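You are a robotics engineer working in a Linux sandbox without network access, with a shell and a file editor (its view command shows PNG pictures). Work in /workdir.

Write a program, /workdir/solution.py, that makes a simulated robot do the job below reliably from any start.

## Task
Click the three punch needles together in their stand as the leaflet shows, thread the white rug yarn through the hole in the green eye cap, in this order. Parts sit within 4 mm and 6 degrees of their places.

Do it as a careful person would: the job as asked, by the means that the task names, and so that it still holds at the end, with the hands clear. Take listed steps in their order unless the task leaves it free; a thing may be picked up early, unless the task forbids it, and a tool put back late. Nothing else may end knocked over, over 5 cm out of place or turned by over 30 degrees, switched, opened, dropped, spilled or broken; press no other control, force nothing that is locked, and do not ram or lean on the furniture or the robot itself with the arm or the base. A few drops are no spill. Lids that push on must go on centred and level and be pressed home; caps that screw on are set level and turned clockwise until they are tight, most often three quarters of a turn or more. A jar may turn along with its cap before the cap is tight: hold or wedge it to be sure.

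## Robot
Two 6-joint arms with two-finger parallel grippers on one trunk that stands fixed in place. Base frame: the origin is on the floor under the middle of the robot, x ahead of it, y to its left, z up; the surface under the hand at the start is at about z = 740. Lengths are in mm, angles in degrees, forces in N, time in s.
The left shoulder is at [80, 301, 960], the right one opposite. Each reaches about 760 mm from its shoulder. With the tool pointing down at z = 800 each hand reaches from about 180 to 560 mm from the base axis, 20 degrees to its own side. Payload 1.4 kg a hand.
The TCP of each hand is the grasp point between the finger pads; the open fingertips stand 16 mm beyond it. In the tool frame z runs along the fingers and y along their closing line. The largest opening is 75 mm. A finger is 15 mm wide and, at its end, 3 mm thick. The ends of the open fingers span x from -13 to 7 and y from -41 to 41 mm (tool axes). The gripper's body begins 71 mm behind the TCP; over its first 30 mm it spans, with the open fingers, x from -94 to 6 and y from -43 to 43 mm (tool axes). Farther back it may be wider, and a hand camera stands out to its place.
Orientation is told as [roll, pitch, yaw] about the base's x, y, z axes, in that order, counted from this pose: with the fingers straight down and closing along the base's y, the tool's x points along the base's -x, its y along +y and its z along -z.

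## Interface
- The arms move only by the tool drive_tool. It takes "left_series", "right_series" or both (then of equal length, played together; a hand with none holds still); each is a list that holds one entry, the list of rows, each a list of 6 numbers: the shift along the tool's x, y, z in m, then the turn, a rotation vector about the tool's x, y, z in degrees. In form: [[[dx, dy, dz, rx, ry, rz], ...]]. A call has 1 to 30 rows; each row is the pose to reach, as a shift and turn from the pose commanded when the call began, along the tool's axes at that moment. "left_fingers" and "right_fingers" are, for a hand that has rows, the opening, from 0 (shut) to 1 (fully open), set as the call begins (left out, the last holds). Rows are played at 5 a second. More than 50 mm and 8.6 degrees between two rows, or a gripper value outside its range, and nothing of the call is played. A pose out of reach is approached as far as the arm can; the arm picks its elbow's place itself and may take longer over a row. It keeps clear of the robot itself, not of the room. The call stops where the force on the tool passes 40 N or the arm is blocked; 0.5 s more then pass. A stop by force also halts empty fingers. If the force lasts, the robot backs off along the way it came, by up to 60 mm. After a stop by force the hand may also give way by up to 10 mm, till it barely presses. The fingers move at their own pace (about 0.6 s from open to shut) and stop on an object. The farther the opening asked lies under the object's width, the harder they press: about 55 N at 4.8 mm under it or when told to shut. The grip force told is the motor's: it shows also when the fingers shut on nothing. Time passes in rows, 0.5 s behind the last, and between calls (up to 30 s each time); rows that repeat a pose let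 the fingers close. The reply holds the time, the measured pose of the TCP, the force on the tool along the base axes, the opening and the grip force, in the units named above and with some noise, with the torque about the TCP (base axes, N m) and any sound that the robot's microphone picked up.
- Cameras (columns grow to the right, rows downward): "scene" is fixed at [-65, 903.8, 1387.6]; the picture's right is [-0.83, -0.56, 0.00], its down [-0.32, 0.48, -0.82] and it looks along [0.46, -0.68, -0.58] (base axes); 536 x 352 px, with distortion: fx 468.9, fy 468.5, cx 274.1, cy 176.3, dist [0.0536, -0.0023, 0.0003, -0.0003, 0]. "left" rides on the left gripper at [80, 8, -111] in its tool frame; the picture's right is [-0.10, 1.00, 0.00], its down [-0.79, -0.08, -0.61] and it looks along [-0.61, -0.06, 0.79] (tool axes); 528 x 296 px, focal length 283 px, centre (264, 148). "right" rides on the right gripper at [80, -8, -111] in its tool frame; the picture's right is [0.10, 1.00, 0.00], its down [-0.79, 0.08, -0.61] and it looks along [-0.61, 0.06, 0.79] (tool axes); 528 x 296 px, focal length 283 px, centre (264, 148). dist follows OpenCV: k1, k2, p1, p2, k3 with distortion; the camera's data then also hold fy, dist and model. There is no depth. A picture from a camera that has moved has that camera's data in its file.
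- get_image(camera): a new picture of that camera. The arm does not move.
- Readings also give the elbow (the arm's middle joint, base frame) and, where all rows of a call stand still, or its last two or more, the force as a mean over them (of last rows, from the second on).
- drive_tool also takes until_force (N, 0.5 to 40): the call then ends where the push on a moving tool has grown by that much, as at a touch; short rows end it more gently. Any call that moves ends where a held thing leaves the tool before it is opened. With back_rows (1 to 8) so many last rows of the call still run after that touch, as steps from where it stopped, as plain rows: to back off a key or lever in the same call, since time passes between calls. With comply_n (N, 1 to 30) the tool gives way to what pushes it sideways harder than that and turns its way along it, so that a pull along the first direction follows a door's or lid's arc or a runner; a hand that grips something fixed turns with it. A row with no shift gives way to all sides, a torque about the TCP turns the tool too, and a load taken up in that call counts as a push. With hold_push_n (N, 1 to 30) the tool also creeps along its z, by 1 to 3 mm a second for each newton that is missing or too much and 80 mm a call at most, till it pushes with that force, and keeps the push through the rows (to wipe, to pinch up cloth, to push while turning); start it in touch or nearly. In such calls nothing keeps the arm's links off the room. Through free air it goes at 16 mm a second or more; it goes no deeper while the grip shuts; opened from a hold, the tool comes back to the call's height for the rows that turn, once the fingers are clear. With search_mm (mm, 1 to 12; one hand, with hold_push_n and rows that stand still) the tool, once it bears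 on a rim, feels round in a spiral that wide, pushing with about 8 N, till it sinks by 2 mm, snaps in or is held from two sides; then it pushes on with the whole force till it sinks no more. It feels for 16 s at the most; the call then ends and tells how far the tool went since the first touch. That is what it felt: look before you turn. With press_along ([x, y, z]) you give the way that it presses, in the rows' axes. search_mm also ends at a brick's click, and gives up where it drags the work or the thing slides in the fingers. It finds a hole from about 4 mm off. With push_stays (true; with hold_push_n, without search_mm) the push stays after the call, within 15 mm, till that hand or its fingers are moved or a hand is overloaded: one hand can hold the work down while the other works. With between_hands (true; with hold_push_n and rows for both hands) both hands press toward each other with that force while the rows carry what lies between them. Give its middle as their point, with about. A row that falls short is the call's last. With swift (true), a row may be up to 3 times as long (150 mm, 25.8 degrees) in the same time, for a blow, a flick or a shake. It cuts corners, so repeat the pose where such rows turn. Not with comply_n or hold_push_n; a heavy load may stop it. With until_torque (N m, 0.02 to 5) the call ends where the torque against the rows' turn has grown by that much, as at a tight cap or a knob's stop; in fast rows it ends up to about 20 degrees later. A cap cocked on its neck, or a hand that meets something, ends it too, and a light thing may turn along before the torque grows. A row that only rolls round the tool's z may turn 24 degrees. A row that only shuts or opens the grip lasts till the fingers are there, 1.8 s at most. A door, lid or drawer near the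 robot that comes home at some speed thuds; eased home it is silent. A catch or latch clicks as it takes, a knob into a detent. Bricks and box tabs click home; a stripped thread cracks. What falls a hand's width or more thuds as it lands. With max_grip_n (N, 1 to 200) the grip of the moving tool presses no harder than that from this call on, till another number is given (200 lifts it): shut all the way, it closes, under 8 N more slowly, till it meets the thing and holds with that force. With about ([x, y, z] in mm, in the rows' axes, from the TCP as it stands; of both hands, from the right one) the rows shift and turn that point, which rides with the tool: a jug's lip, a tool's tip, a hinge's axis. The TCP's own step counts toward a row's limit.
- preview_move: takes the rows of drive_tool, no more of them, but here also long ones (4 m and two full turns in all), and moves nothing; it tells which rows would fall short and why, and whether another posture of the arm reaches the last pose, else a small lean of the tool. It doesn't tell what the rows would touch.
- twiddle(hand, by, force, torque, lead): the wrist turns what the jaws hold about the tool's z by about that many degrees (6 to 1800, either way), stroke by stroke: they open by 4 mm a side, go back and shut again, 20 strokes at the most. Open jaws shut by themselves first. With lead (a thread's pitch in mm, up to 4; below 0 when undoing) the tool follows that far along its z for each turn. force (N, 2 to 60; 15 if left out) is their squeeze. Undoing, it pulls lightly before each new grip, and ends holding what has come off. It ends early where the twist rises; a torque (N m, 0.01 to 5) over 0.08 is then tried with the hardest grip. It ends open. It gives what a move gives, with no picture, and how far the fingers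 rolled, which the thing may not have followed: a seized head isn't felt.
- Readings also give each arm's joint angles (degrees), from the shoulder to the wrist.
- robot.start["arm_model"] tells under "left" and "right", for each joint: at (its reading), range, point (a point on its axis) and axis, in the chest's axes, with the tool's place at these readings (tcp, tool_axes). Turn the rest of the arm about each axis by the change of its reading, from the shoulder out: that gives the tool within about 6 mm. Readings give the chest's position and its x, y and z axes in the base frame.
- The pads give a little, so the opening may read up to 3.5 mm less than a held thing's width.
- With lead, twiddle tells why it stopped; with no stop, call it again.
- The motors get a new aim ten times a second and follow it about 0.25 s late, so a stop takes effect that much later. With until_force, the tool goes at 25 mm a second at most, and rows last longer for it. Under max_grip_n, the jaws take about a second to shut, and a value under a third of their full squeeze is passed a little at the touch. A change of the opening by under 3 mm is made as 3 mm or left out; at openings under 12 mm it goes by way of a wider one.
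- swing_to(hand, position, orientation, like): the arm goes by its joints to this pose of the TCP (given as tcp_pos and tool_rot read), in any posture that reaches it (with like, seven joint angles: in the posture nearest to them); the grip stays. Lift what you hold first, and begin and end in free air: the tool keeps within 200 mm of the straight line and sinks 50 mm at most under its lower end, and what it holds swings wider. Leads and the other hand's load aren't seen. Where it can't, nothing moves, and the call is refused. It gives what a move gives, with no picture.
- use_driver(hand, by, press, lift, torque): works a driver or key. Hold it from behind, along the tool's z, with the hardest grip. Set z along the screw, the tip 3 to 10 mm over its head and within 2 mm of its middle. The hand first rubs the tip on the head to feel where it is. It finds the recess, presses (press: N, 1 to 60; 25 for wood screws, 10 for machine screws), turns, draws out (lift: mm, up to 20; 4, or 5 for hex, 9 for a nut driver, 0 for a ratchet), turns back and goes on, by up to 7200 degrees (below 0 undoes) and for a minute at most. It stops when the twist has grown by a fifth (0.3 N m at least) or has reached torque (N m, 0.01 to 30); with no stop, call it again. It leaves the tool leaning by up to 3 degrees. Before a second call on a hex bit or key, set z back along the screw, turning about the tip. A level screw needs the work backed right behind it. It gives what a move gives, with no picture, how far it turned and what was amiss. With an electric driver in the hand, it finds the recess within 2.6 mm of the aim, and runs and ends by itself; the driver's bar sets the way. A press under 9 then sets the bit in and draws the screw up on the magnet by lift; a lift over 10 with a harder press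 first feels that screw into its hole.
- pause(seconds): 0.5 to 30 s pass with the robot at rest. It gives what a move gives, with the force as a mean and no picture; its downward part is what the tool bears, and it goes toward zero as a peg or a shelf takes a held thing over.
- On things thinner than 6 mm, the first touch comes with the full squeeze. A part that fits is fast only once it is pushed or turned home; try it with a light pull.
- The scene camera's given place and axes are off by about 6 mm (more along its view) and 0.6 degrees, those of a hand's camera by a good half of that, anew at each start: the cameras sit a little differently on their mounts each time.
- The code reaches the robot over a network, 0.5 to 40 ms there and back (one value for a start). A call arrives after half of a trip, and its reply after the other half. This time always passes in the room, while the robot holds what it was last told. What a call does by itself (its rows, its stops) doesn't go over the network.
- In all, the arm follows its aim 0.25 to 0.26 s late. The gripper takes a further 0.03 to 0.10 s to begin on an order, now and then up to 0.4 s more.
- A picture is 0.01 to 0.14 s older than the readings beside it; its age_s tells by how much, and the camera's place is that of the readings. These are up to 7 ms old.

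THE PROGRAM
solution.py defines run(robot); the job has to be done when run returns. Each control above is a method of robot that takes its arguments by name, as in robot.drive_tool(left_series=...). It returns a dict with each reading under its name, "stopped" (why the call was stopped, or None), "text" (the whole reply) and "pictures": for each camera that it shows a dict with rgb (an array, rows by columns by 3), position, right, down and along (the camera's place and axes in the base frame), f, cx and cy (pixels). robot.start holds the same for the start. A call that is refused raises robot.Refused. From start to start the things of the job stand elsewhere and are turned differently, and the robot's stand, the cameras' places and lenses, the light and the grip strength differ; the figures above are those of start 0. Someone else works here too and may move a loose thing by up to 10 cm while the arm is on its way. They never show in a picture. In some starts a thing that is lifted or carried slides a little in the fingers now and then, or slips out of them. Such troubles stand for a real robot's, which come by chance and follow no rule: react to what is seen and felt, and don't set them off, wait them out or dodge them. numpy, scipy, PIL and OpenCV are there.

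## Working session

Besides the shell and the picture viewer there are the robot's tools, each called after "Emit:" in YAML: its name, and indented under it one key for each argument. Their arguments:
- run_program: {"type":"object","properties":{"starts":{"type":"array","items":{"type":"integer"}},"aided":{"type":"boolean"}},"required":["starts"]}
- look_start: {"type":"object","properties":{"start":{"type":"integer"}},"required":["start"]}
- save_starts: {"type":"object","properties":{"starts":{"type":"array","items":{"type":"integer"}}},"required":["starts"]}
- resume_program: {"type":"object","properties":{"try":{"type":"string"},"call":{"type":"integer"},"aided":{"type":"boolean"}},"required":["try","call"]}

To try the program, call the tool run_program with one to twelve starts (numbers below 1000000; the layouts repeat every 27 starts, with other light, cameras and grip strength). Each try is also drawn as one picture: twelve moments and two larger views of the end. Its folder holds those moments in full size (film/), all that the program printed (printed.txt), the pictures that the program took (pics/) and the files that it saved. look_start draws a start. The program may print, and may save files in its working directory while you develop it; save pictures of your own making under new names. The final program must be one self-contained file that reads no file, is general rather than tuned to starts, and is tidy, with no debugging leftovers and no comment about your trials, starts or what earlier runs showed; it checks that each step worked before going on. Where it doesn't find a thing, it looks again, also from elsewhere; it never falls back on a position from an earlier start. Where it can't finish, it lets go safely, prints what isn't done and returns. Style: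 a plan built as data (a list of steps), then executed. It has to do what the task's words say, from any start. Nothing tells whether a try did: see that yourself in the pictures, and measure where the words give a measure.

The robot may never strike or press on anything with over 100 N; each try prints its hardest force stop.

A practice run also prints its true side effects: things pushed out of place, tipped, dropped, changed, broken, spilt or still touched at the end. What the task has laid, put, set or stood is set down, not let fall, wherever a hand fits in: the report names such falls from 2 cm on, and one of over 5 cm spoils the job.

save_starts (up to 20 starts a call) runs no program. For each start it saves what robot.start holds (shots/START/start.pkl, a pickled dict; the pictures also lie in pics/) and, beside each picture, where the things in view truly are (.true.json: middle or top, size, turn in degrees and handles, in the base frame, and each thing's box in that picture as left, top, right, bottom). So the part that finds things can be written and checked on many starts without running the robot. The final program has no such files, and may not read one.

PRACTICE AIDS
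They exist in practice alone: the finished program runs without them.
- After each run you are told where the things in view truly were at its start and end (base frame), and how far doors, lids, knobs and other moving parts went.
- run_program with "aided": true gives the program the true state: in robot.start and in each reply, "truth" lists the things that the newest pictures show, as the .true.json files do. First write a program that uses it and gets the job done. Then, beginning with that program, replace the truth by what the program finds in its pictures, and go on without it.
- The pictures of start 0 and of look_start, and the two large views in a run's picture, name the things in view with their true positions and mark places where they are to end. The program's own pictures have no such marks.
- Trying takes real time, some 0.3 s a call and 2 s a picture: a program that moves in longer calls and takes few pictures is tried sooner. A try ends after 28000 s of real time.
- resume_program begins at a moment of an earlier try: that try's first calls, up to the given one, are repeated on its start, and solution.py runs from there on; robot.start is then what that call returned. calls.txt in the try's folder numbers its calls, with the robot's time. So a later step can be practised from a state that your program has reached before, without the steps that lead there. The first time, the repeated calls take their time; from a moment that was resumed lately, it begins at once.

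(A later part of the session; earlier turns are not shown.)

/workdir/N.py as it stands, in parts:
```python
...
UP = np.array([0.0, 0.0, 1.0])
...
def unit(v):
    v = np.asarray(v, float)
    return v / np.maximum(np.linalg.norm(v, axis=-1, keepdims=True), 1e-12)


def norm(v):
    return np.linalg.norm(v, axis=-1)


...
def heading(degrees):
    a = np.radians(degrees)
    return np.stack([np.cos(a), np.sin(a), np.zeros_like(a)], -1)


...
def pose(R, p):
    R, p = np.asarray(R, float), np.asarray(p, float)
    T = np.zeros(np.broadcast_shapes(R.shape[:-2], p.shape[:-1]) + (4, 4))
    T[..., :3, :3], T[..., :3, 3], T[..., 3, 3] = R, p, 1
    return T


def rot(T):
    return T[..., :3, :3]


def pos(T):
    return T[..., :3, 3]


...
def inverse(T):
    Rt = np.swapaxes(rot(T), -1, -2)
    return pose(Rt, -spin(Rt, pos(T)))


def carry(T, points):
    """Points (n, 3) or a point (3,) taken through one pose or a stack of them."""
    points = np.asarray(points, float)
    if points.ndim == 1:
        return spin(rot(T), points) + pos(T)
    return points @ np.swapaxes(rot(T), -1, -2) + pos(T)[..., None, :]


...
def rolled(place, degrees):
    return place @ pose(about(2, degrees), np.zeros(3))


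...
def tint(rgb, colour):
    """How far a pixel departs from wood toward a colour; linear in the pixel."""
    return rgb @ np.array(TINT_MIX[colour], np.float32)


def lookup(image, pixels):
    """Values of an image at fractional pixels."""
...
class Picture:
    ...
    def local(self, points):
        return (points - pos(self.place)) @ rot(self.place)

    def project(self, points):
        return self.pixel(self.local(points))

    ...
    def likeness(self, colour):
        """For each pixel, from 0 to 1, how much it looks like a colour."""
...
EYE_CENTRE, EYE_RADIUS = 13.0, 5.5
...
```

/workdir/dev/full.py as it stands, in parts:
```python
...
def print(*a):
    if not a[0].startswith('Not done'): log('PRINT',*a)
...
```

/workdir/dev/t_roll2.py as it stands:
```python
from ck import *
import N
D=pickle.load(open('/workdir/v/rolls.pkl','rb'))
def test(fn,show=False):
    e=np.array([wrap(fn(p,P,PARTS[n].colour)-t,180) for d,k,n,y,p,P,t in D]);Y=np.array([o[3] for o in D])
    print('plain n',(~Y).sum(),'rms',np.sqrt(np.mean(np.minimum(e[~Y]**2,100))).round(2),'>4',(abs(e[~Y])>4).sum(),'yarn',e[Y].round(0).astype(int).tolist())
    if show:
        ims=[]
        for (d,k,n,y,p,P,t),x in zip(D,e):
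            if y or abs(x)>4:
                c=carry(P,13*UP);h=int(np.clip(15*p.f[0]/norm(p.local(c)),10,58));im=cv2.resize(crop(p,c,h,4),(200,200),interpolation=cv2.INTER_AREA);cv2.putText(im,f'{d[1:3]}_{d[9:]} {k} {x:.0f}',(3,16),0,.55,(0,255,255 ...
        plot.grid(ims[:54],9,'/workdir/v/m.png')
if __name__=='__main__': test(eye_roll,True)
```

View /workdir/v/m.png

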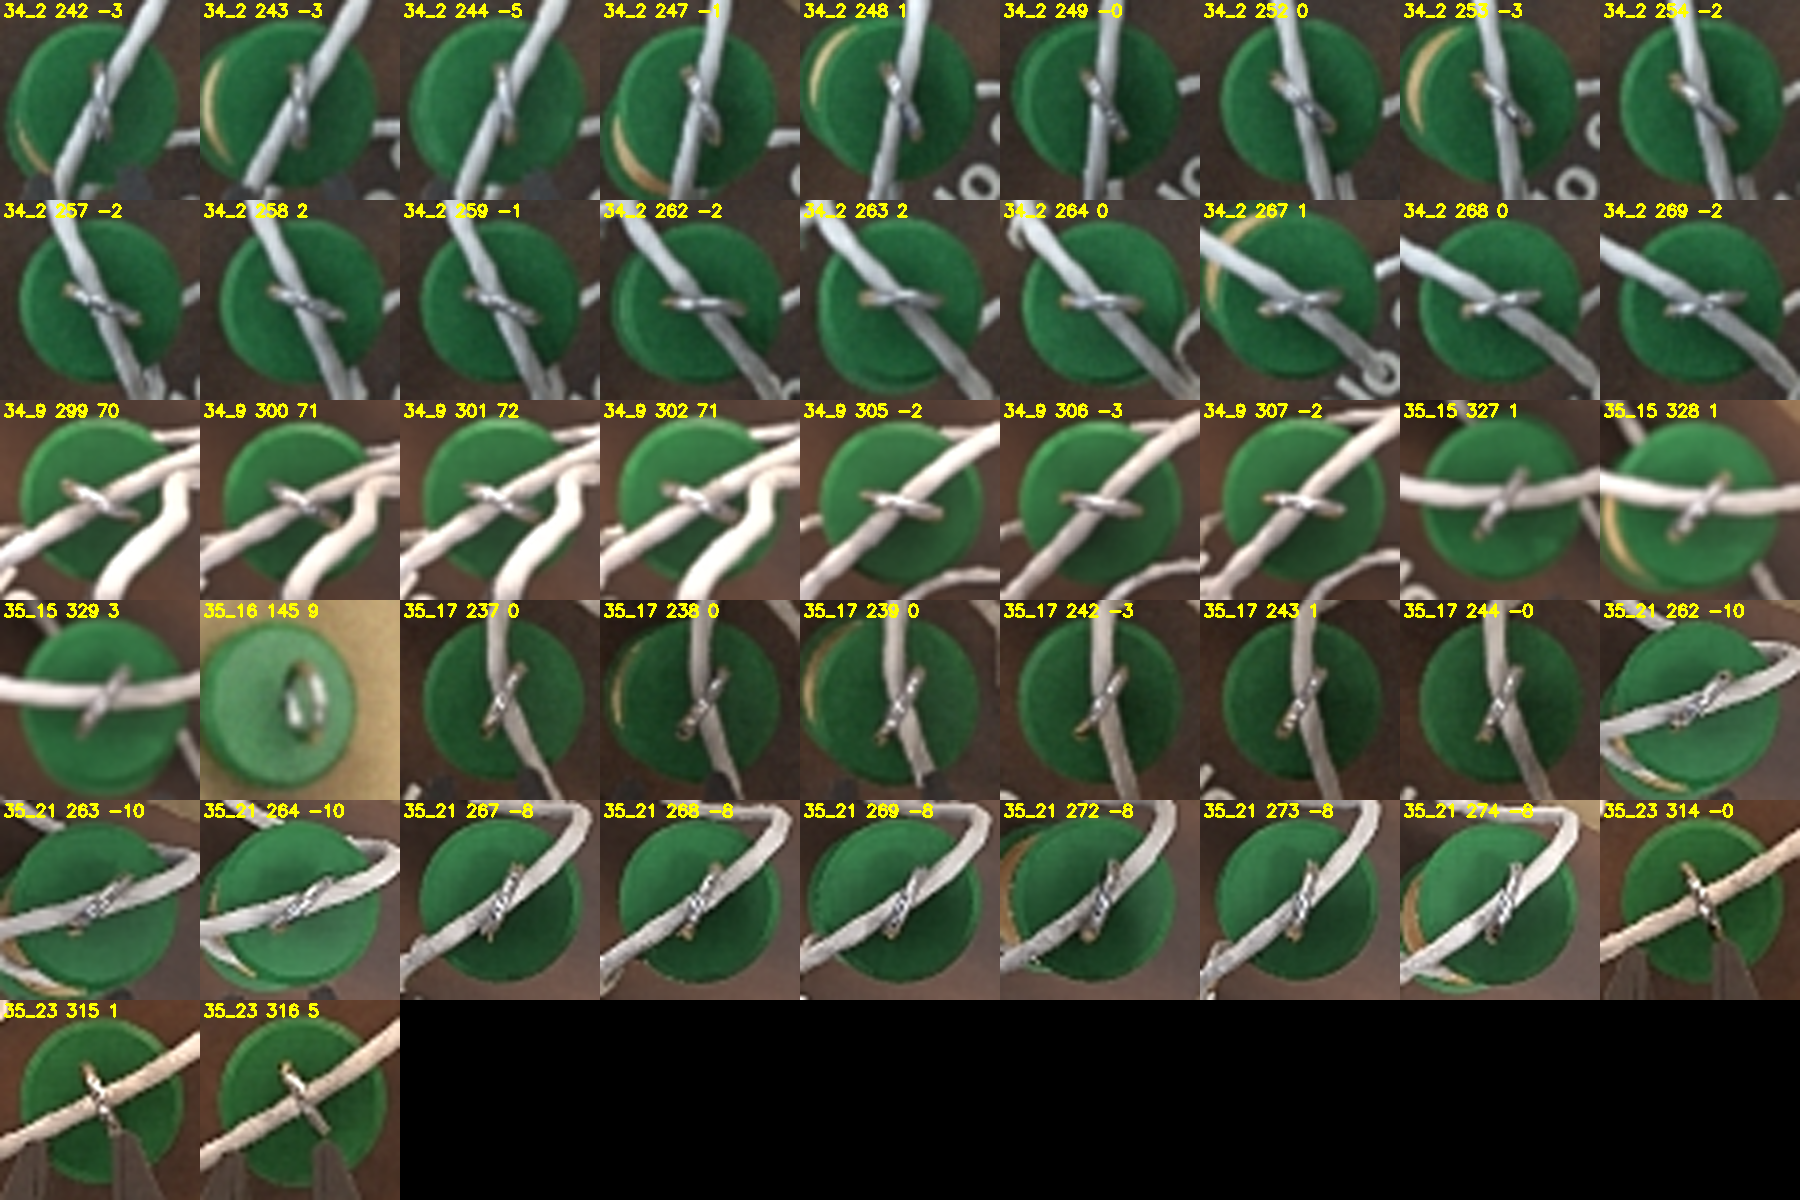

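```bash
cd /workdir/dev && export OMP_NUM_THREADS=1 OPENBLAS_NUM_THREADS=1 && cat > t_roll3.py <<'E'
from t_roll2 import *
def make(side=2.3,ws=.5,we=.4,both=0.1,lo=-50,hi=50,ends=(8.3,9.4,10.5),blur=.5,sm=2):
  def roll(picture, place, colour):
    rgb = cv2.GaussianBlur(picture.rgb, (0, 0), blur)
    steel = np.clip(1.2 - 2.2 * (rgb.max(-1) - rgb.min(-1)) / (rgb.max(-1) + 25), 0, 1) - picture.likeness(colour)
    rolls, shifts = np.arange(-90.0, 90, 1.5), np.array(list(itertools.product(np.linspace(-1.2, 1.2, 5), repeat=2)))
    def mean(points): return lookup(steel, picture.project(carry(rolled(place, rolls), points)) + shifts[:, None, None]).mean(-1)
    ring = EYE_CENTRE * UP + EYE_RADIUS * heading(np.arange(-50.0, 231, 10))[:, [2, 0, 1]]
    arc = EYE_CENTRE * UP + EYE_RADIUS * heading(np.arange(lo, hi+1., 10))[:, [2, 0, 1]]
    scores=mean(ring)
    for s in (1,-1):
        a,b=(mean(arc*[1,s,1]+[x,0,0]) for x in (side,-side))
        scores-=ws/2*np.minimum(a,b)+both/2*np.maximum(a,b)+we/2*mean(np.array([(0,s*y,EYE_CENTRE-3) for y in ends]))
    return rolls[ndimage.gaussian_filter1d(scores.max(0), sm, mode="wrap").argmax()]
  return roll
if __name__=='__main__':
  for kw in [{},dict(both=0),dict(both=0,ws=.8),dict(both=0,ws=1,side=1.9),dict(both=0,ws=.8,side=2,we=.6),dict(both=0,ws=1.2,side=2.2,we=.6,lo=-40,hi=40),dict(both=0,ws=1,side=1.7,we=.5,lo=-40,hi=40),dict(both=0,ws=.8,side=2,we=.4,lo=-30,hi=30,sm=1.2)]:
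    print(kw);test(make(**kw))
E
python3 t_roll3.py
```

```text
{}
plain n 174 rms 1.35 >4 2 yarn [0, 0, 0, 2, 3, 3, 2, 0, 2, 0, 2, 1, 0, 2, 0, 1, 0, -1, 72, 71, 72, 73, -2, -3, -2, 3, 3, 3, -1, -3, -1, -3, 0, 0, -5, -2, -7, -2, -2, -2, 0, 3, -3, 76, 0, 5]
{'both': 0}
plain n 174 rms 1.37 >4 2 yarn [0, 0, -2, 2, 1, 1, 2, 0, 1, -2, 1, -1, -2, 0, 0, -1, -1, -2, 72, 71, 72, 73, -2, -3, -2, 1, 3, 3, -1, -1, -1, -3, 0, 0, -5, -2, -7, -2, -2, -2, -2, 1, -3, 76, 76, 77]
{'both': 0, 'ws': 0.8}
plain n 174 rms 1.47 >4 2 yarn [0, 1, 0, 3, 3, 3, 2, 0, 2, 0, 2, 1, 0, 2, 0, 1, 0, -1, 72, 72, 72, 73, -3, -3, -2, 3, 3, 3, -1, -3, -1, -3, -2, -2, -2, -1, -5, 0, 0, 0, 0, 3, -2, 76, 76, 77]
{'both': 0, 'ws': 1, 'side': 1.9}
plain n 174 rms 1.8 >4 8 yarn [3, 4, 3, 6, 6, 6, 5, 5, 5, 3, 4, 4, 3, 5, 3, 4, 2, 1, 72, 72, 74, 73, -5, -6, -3, 3, 3, 6, 62, -6, -4, -6, -3, -3, 2, 2, -2, 4, 3, 3, 3, 4, 1, 76, 76, 76]
{'both': 0, 'ws': 0.8, 'side': 2, 'we': 0.6}
plain n 174 rms 1.64 >4 6 yarn [1, 3, 1, 5, 4, 4, 5, 3, 4, 1, 4, 2, 1, 3, 2, 2, 0, 1, 73, 72, 74, 74, -5, -5, -3, 3, 3, 4, -3, -4, -3, -5, -3, -3, 1, 1, -4, 3, 1, 1, 1, 4, 0, 75, 75, 76]
{'both': 0, 'ws': 1.2, 'side': 2.2, 'we': 0.6, 'lo': -40, 'hi': 40}
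plain n 174 rms 1.64 >4 6 yarn [1, 3, 1, 5, 4, 3, 3, 3, 4, 1, 4, 2, 1, 3, 2, 2, 0, -1, 73, 72, 74, 74, -3, -5, -3, 3, 3, 4, -3, -4, -3, -5, -2, -3, -1, 1, -4, 3, 1, 1, 1, 4, 0, 75, 75, 76]
{'both': 0, 'ws': 1, 'side': 1.7, 'we': 0.5, 'lo': -40, 'hi': 40}
plain n 174 rms 2.26 >4 13 yarn [-51, 6, 4, 6, 7, 6, 6, 5, 7, 4, 5, 4, 3, 5, 5, 4, 3, 2, 73, 72, 74, 74, -5, -6, -2, 3, 3, 6, 63, -7, -6, -6, -5, -5, 2, 4, -2, 6, 4, 4, 4, 6, 3, 75, 76, 76]
{'both': 0, 'ws': 0.8, 'side': 2, 'we': 0.4, 'lo': -30, 'hi': 30, 'sm': 1.2}
plain n 174 rms 1.91 >4 6 yarn [1, 3, 1, 3, 4, 4, 3, 2, 4, 1, 4, 2, 0, 3, 2, 2, 0, -1, 72, 72, 72, 73, -3, -5, -2, 1, 1, 4, 62, -4, -3, -5, -3, -3, -1, 1, -5, 3, 1, 1, 1, 4, 0, 76, 76, 76]
```

```bash
cd /workdir/dev && export OMP_NUM_THREADS=1 OPENBLAS_NUM_THREADS=1 && cat > t_roll4.py <<'E'
from t_roll2 import *
def make(half=10,soft=1.0,wire=1.0,a=1.5,b=1.6,lin=0.,dbg=None,span=.8):
  def roll(picture, place, colour):
    view = pose(rot(picture.place), carry(place, EYE_CENTRE * UP))
    grid = np.stack(np.meshgrid(*[np.arange(-12, 12.1, 0.4)] * 2, [0]), -1)[:, :, 0]
    rgb = lookup(picture.rgb, picture.project(carry(view, grid)))
    share = tint(rgb, colour) / (rgb.max(-1)*(1-lin) + 25+100*lin)
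    bare = np.clip(a - b * share / np.percentile(share[norm(grid) < 9], 70), 0, 1).astype(np.float32)
    lines = [cv2.line(np.zeros((51, 51), np.uint8), *(tuple(np.round(25 + s * half/0.4 * heading(angle)[:2]).astype(int).tolist()) for s in (1, -1)), 1) for angle in range(0, 180, 6)]
    other = np.max([cv2.morphologyEx(bare, cv2.MORPH_OPEN, line) for line in lines], 0)
    rolls = np.arange(-90.0, 90, 1.0)
    ring = carry(rolled(place, rolls), EYE_CENTRE * UP + EYE_RADIUS * heading(np.arange(-60.0, 241, 6))[:, [2, 0, 1]])
    ray = unit(ring - pos(picture.place));L=carry(inverse(view),ring);E=carry(inverse(view),pos(picture.place))
    flat=(E+(L-E)*(-E[2]/(L-E)[...,2:]))[...,:2]
    near = norm(grid) < 9.5
    d = np.array([norm(grid[near][:, None, :2] - f).min(-1) for f in flat])
    T = np.clip(0.5 + (wire - d) / (2 * soft), 0, 1)
    best=[]
    for dx,dy in itertools.product((-2,-1,0,1,2),repeat=2):
        M,Y=(np.roll(x,(dx,dy),(0,1))[near] for x in (bare,other))
        best.append(((Y+(1-Y)*T-M)**2).sum(-1))
    if dbg is not None: dbg.append(cv2.resize((np.vstack([bare,other])*255).astype(np.uint8),None,fx=2,fy=2))
    return rolls[np.min(best,0).argmin()]
  return roll
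if __name__=='__main__':
  dbg=[];test(make(dbg=dbg));plot.grid([np.dstack([x]*3) for x,o in zip(dbg,D) if o[3]],12,'/workdir/v/m.png')
  for kw in [dict(half=8),dict(soft=.6),dict(a=1.2,b=1.3),dict(a=1.2,b=1.3,lin=.7),dict(a=1.8,b=2.2)]:
    print(kw);test(make(**kw))
E
time python3 t_roll4.py
```

```text
plain n 174 rms 1.09 >4 1 yarn [-34, -6, -34, -3, -1, -2, -2, -3, -2, -2, -1, -2, -2, 0, -2, 0, -1, -2, 53, 54, 55, 53, -2, -3, -1, 2, 2, 1, 1, 1, 1, -1, 1, 1, -27, -13, -15, -27, -26, -26, -25, -29, -27, -88, -88, 0]
{'half': 8}
plain n 174 rms 1.08 >4 1 yarn [-34, -6, -33, -2, -1, -2, -3, -4, -2, -2, -1, -1, -2, -1, -2, 0, -2, -2, 53, 55, 55, 55, -2, -3, -1, 2, 2, 1, 1, 1, 1, -1, 1, 1, -27, -17, -28, -28, -26, -28, -26, -3, -29, -89, -89, 1]
{'soft': 0.6}
plain n 174 rms 1.07 >4 0 yarn [-33, -3, -9, -1, 0, 0, -1, -2, 0, -1, 0, -1, -2, 0, -1, 0, 0, -2, 53, 59, 55, 3, -2, -3, -1, 2, 3, 2, 0, 0, 0, -2, 0, 0, -29, -6, -12, -30, -30, -28, -24, -1, -29, -88, -89, 1]
{'a': 1.2, 'b': 1.3}
plain n 174 rms 1.16 >4 1 yarn [-34, -8, -33, -4, -2, -2, -3, -4, -2, -3, -1, -2, -3, -1, -3, -1, -3, -3, 1, 54, 55, 1, -2, -3, -1, 1, 1, 1, 2, 1, 2, 0, 2, 2, -25, -16, -16, -27, -26, -26, -25, -29, -28, -89, -88, 0]
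{'a': 1.2, 'b': 1.3, 'lin': 0.7}
plain n 174 rms 1.06 >4 0 yarn [-33, -17, -33, -3, -2, -34, -3, -6, -4, -5, -3, -41, -4, -2, -4, -2, -4, -4, 53, 53, 55, 1, -2, -2, 0, -1, 1, 0, 2, 2, 3, 1, 3, 4, -27, -26, -17, -26, -26, -26, -24, -29, -28, -89, -88, 0]
{'a': 1.8, 'b': 2.2}
plain n 174 rms 1.27 >4 1 yarn [-34, -6, -11, -2, 0, -1, -2, -3, -1, -2, -1, -1, -2, 0, -2, 0, -1, -2, 53, 54, 55, 53, -2, -3, -1, 2, 3, 2, 1, 0, 1, -1, 1, 1, -25, -11, -15, -27, -26, -26, -24, -4, -26, -89, -88, 1]/workdir/dev/t_roll4.py:22: RuntimeWarning: overflow encountered in multiply
  if dbg is not None: dbg.append(cv2.resize((np.vstack([bare,other])*255).astype(np.uint8),None,fx=2,fy=2))
/workdir/dev/t_roll4.py:22: RuntimeWarning: invalid value encountered in cast
  if dbg is not None: dbg.append(cv2.resize((np.vstack([bare,other])*255).astype(np.uint8),None,fx=2,fy=2))

real	8m49.091s
user	8m44.462s
sys	0m4.438s
```

View /workdir/v/m.png

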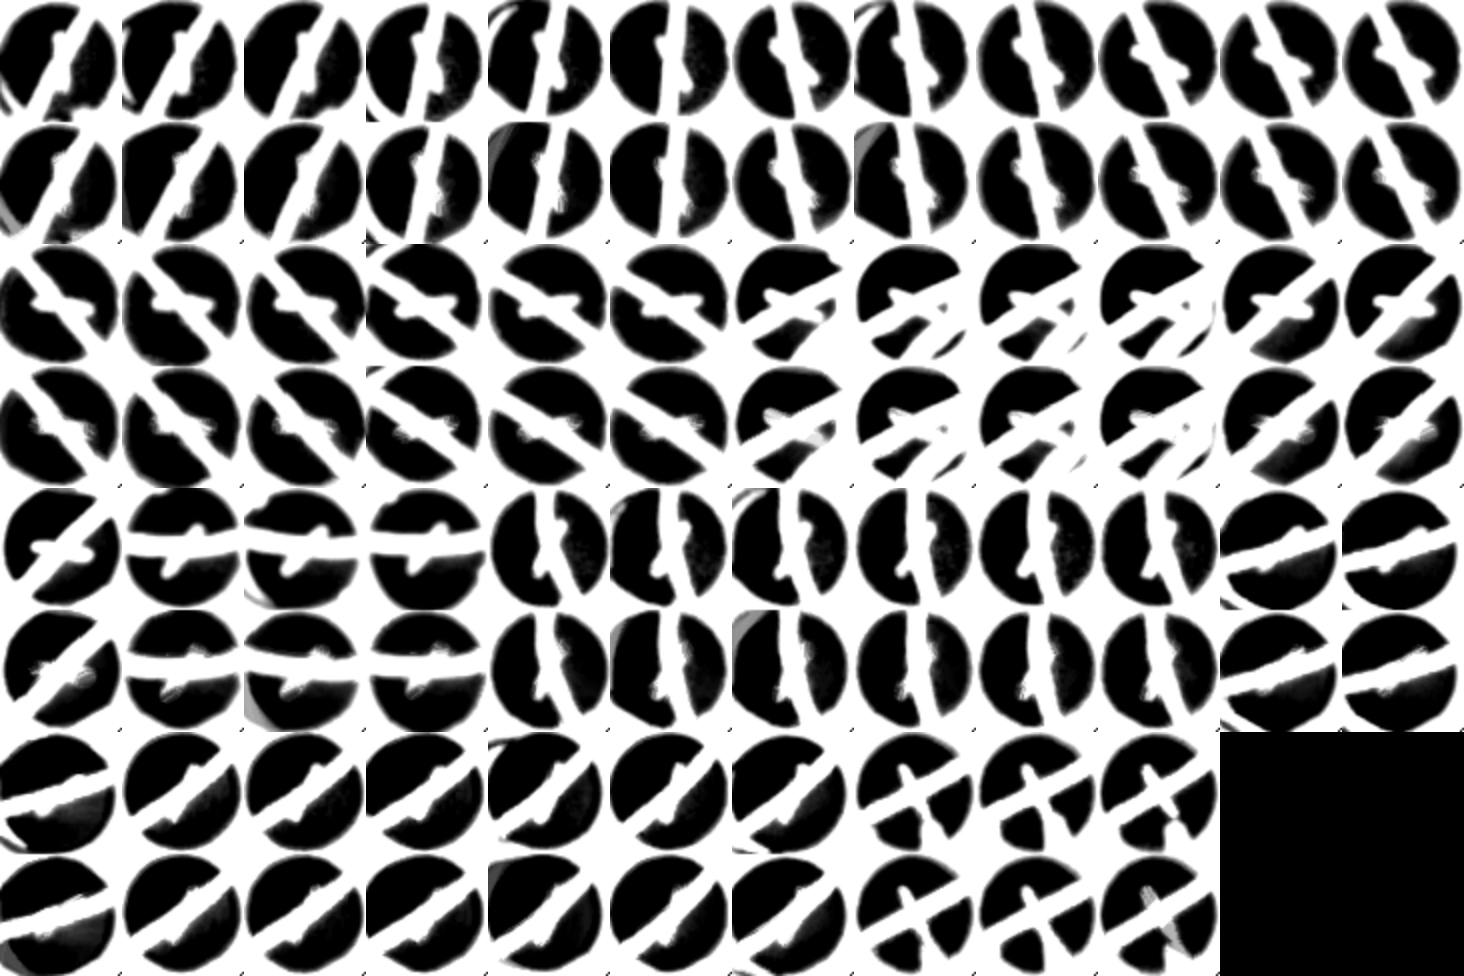

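```bash
cd /workdir/dev && export OMP_NUM_THREADS=1 OPENBLAS_NUM_THREADS=1 && cat > t_roll4.py <<'E'
from t_roll2 import *
def make(half=8,a=1.5,b=1.6,dbg=None,kink=2,off=.6,lo=-50,level=.5,sm=2,sh=1.):
  def roll(picture, place, colour):
    middle = picture.project(carry(place, EYE_CENTRE * UP)); scale = picture.f[0] / norm(picture.local(pos(place)) ) * 0.4
    grid = np.stack(np.meshgrid(*[np.arange(-45.0, 46)] * 2), -1)
    rgb = lookup(picture.rgb, middle + scale * grid)
    share = tint(rgb, colour) / (rgb.max(-1) + 25)
    bare = np.clip(a - b * share / np.percentile(share[norm(grid) < 22], 70), 0, 1).astype(np.float32)
    rays = heading(np.arange(0, 360, 10))[:, :2] * np.linspace(0, half/.4, 9)[:, None, None]
    runs = lookup(bare, grid[20:-20, 20:-20] + 45 + rays[:, :, None, None]).min(0)
    other = np.max([np.minimum(runs, np.roll(runs, 18 + k, 0)).max(0) for k in range(kink+1)], 0)
    inner=bare[20:-20,20:-20]
    gain = ((1-other)*level*-1+(inner-other)).astype(np.float32)
    rolls = np.arange(-90.0, 90, 1.0)
    ring = EYE_CENTRE * UP + EYE_RADIUS * heading(np.arange(lo, 181-lo, 10.))[:, [2, 0, 1]]
    ring=np.vstack([ring+[x,0,0] for x in (-off,0,off)])
    shifts = np.array(list(itertools.product(np.linspace(-2*sh, 2*sh, 5), repeat=2)))
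    scores = lookup(gain, (picture.project(carry(rolled(place, rolls), ring)) - middle) / scale + 25 + shifts[:, None, None]).mean(-1)
    if dbg is not None: dbg.append(cv2.resize((np.vstack([inner,other]).clip(0,1)*255).astype(np.uint8),None,fx=2.4,fy=2.4))
    return rolls[ndimage.gaussian_filter1d(scores.max(0), sm, mode="wrap").argmax()]
  return roll
if __name__=='__main__':
  dbg=[];test(make(dbg=dbg));plot.grid([np.dstack([x]*3) for x,o in zip(dbg,D) if o[3]],12,'/workdir/v/m.png')
  for kw in [dict(kink=1),dict(kink=1,level=.3),dict(kink=0,level=.3),dict(kink=1,level=.3,half=7,a=1.8,b=2.2),dict(kink=1,level=.15,sh=.7)]:
    print(kw);test(make(**kw))
E
time timeout 200 python3 t_roll4.py
```

```text
plain n 174 rms 1.09 >4 0 yarn [2, 2, 2, 3, 3, 4, 5, 2, 5, 1, 2, 1, 0, 2, 1, 1, -1, -1, 3, 0, 0, 3, -2, -2, -1, 2, 2, 2, -1, -1, 0, -4, -1, -1, 2, 2, -3, 4, 4, 3, 1, 3, 1, 0, 1, 3]
{'kink': 1}
plain n 174 rms 1.09 >4 0 yarn [0, 2, 1, 2, 3, 3, 3, 2, 3, 0, 2, 1, -1, 1, 0, 0, -1, -1, 3, -2, -1, 3, -2, -2, 0, 1, 2, 2, -1, -1, 0, -3, -1, 0, 2, 1, -3, 3, 4, 3, 1, 2, 1, 0, 1, 3]
{'kink': 1, 'level': 0.3}
plain n 174 rms 1.09 >4 0 yarn [1, 3, 2, 4, 4, 4, 4, 3, 4, 1, 3, 2, -1, 1, 1, 1, 0, -1, 4, -1, 2, 3, -2, -2, -1, 2, 2, 2, -1, -1, 0, -4, -1, -1, 4, 3, 0, 5, 5, 5, 3, 3, 3, 0, 2, 3]
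{'kink': 0, 'level': 0.3}
plain n 174 rms 1.09 >4 0 yarn [1, 1, 1, 1, 2, 2, 4, 2, 3, -1, 1, 0, -1, 0, -1, 0, -1, -2, 6, -3, 4, 3, -2, -2, 0, 2, 2, 2, -1, 0, 1, -3, 0, -1, 2, 2, -1, 3, 4, 3, 1, 2, 0, 1, 6, 3]
{'kink': 1, 'level': 0.3, 'half': 7, 'a': 1.8, 'b': 2.2}
plain n 174 rms 1.08 >4 0 yarn [1, 2, 2, 3, 3, 4, 4, 2, 4, 1, 3, 1, -1, 1, 0, 1, 0, -1, 4, 0, 2, 4, -2, -2, -1, 2, 2, 2, -1, -1, 0, -3, -1, -1, 3, 2, 0, 4, 4, 4, 3, 3, 2, 0, 5, 3]
{'kink': 1, 'level': 0.15, 'sh': 0.7}
plain n 174 rms 1.05 >4 0 yarn [2, 4, 3, 5, 4, 5, 5, 4, 5, 2, 3, 2, 0, 2, 1, 1, 0, 0, 5, 4, 5, 5, -2, -2, -1, 2, 3, 2, -1, -2, -1, -4, -2, -1, 5, 4, 1, 5, 6, 6, 4, 4, 3, 0, 4, 4]
real	0m24.543s
user	0m22.097s
sys	0m6.342s
```

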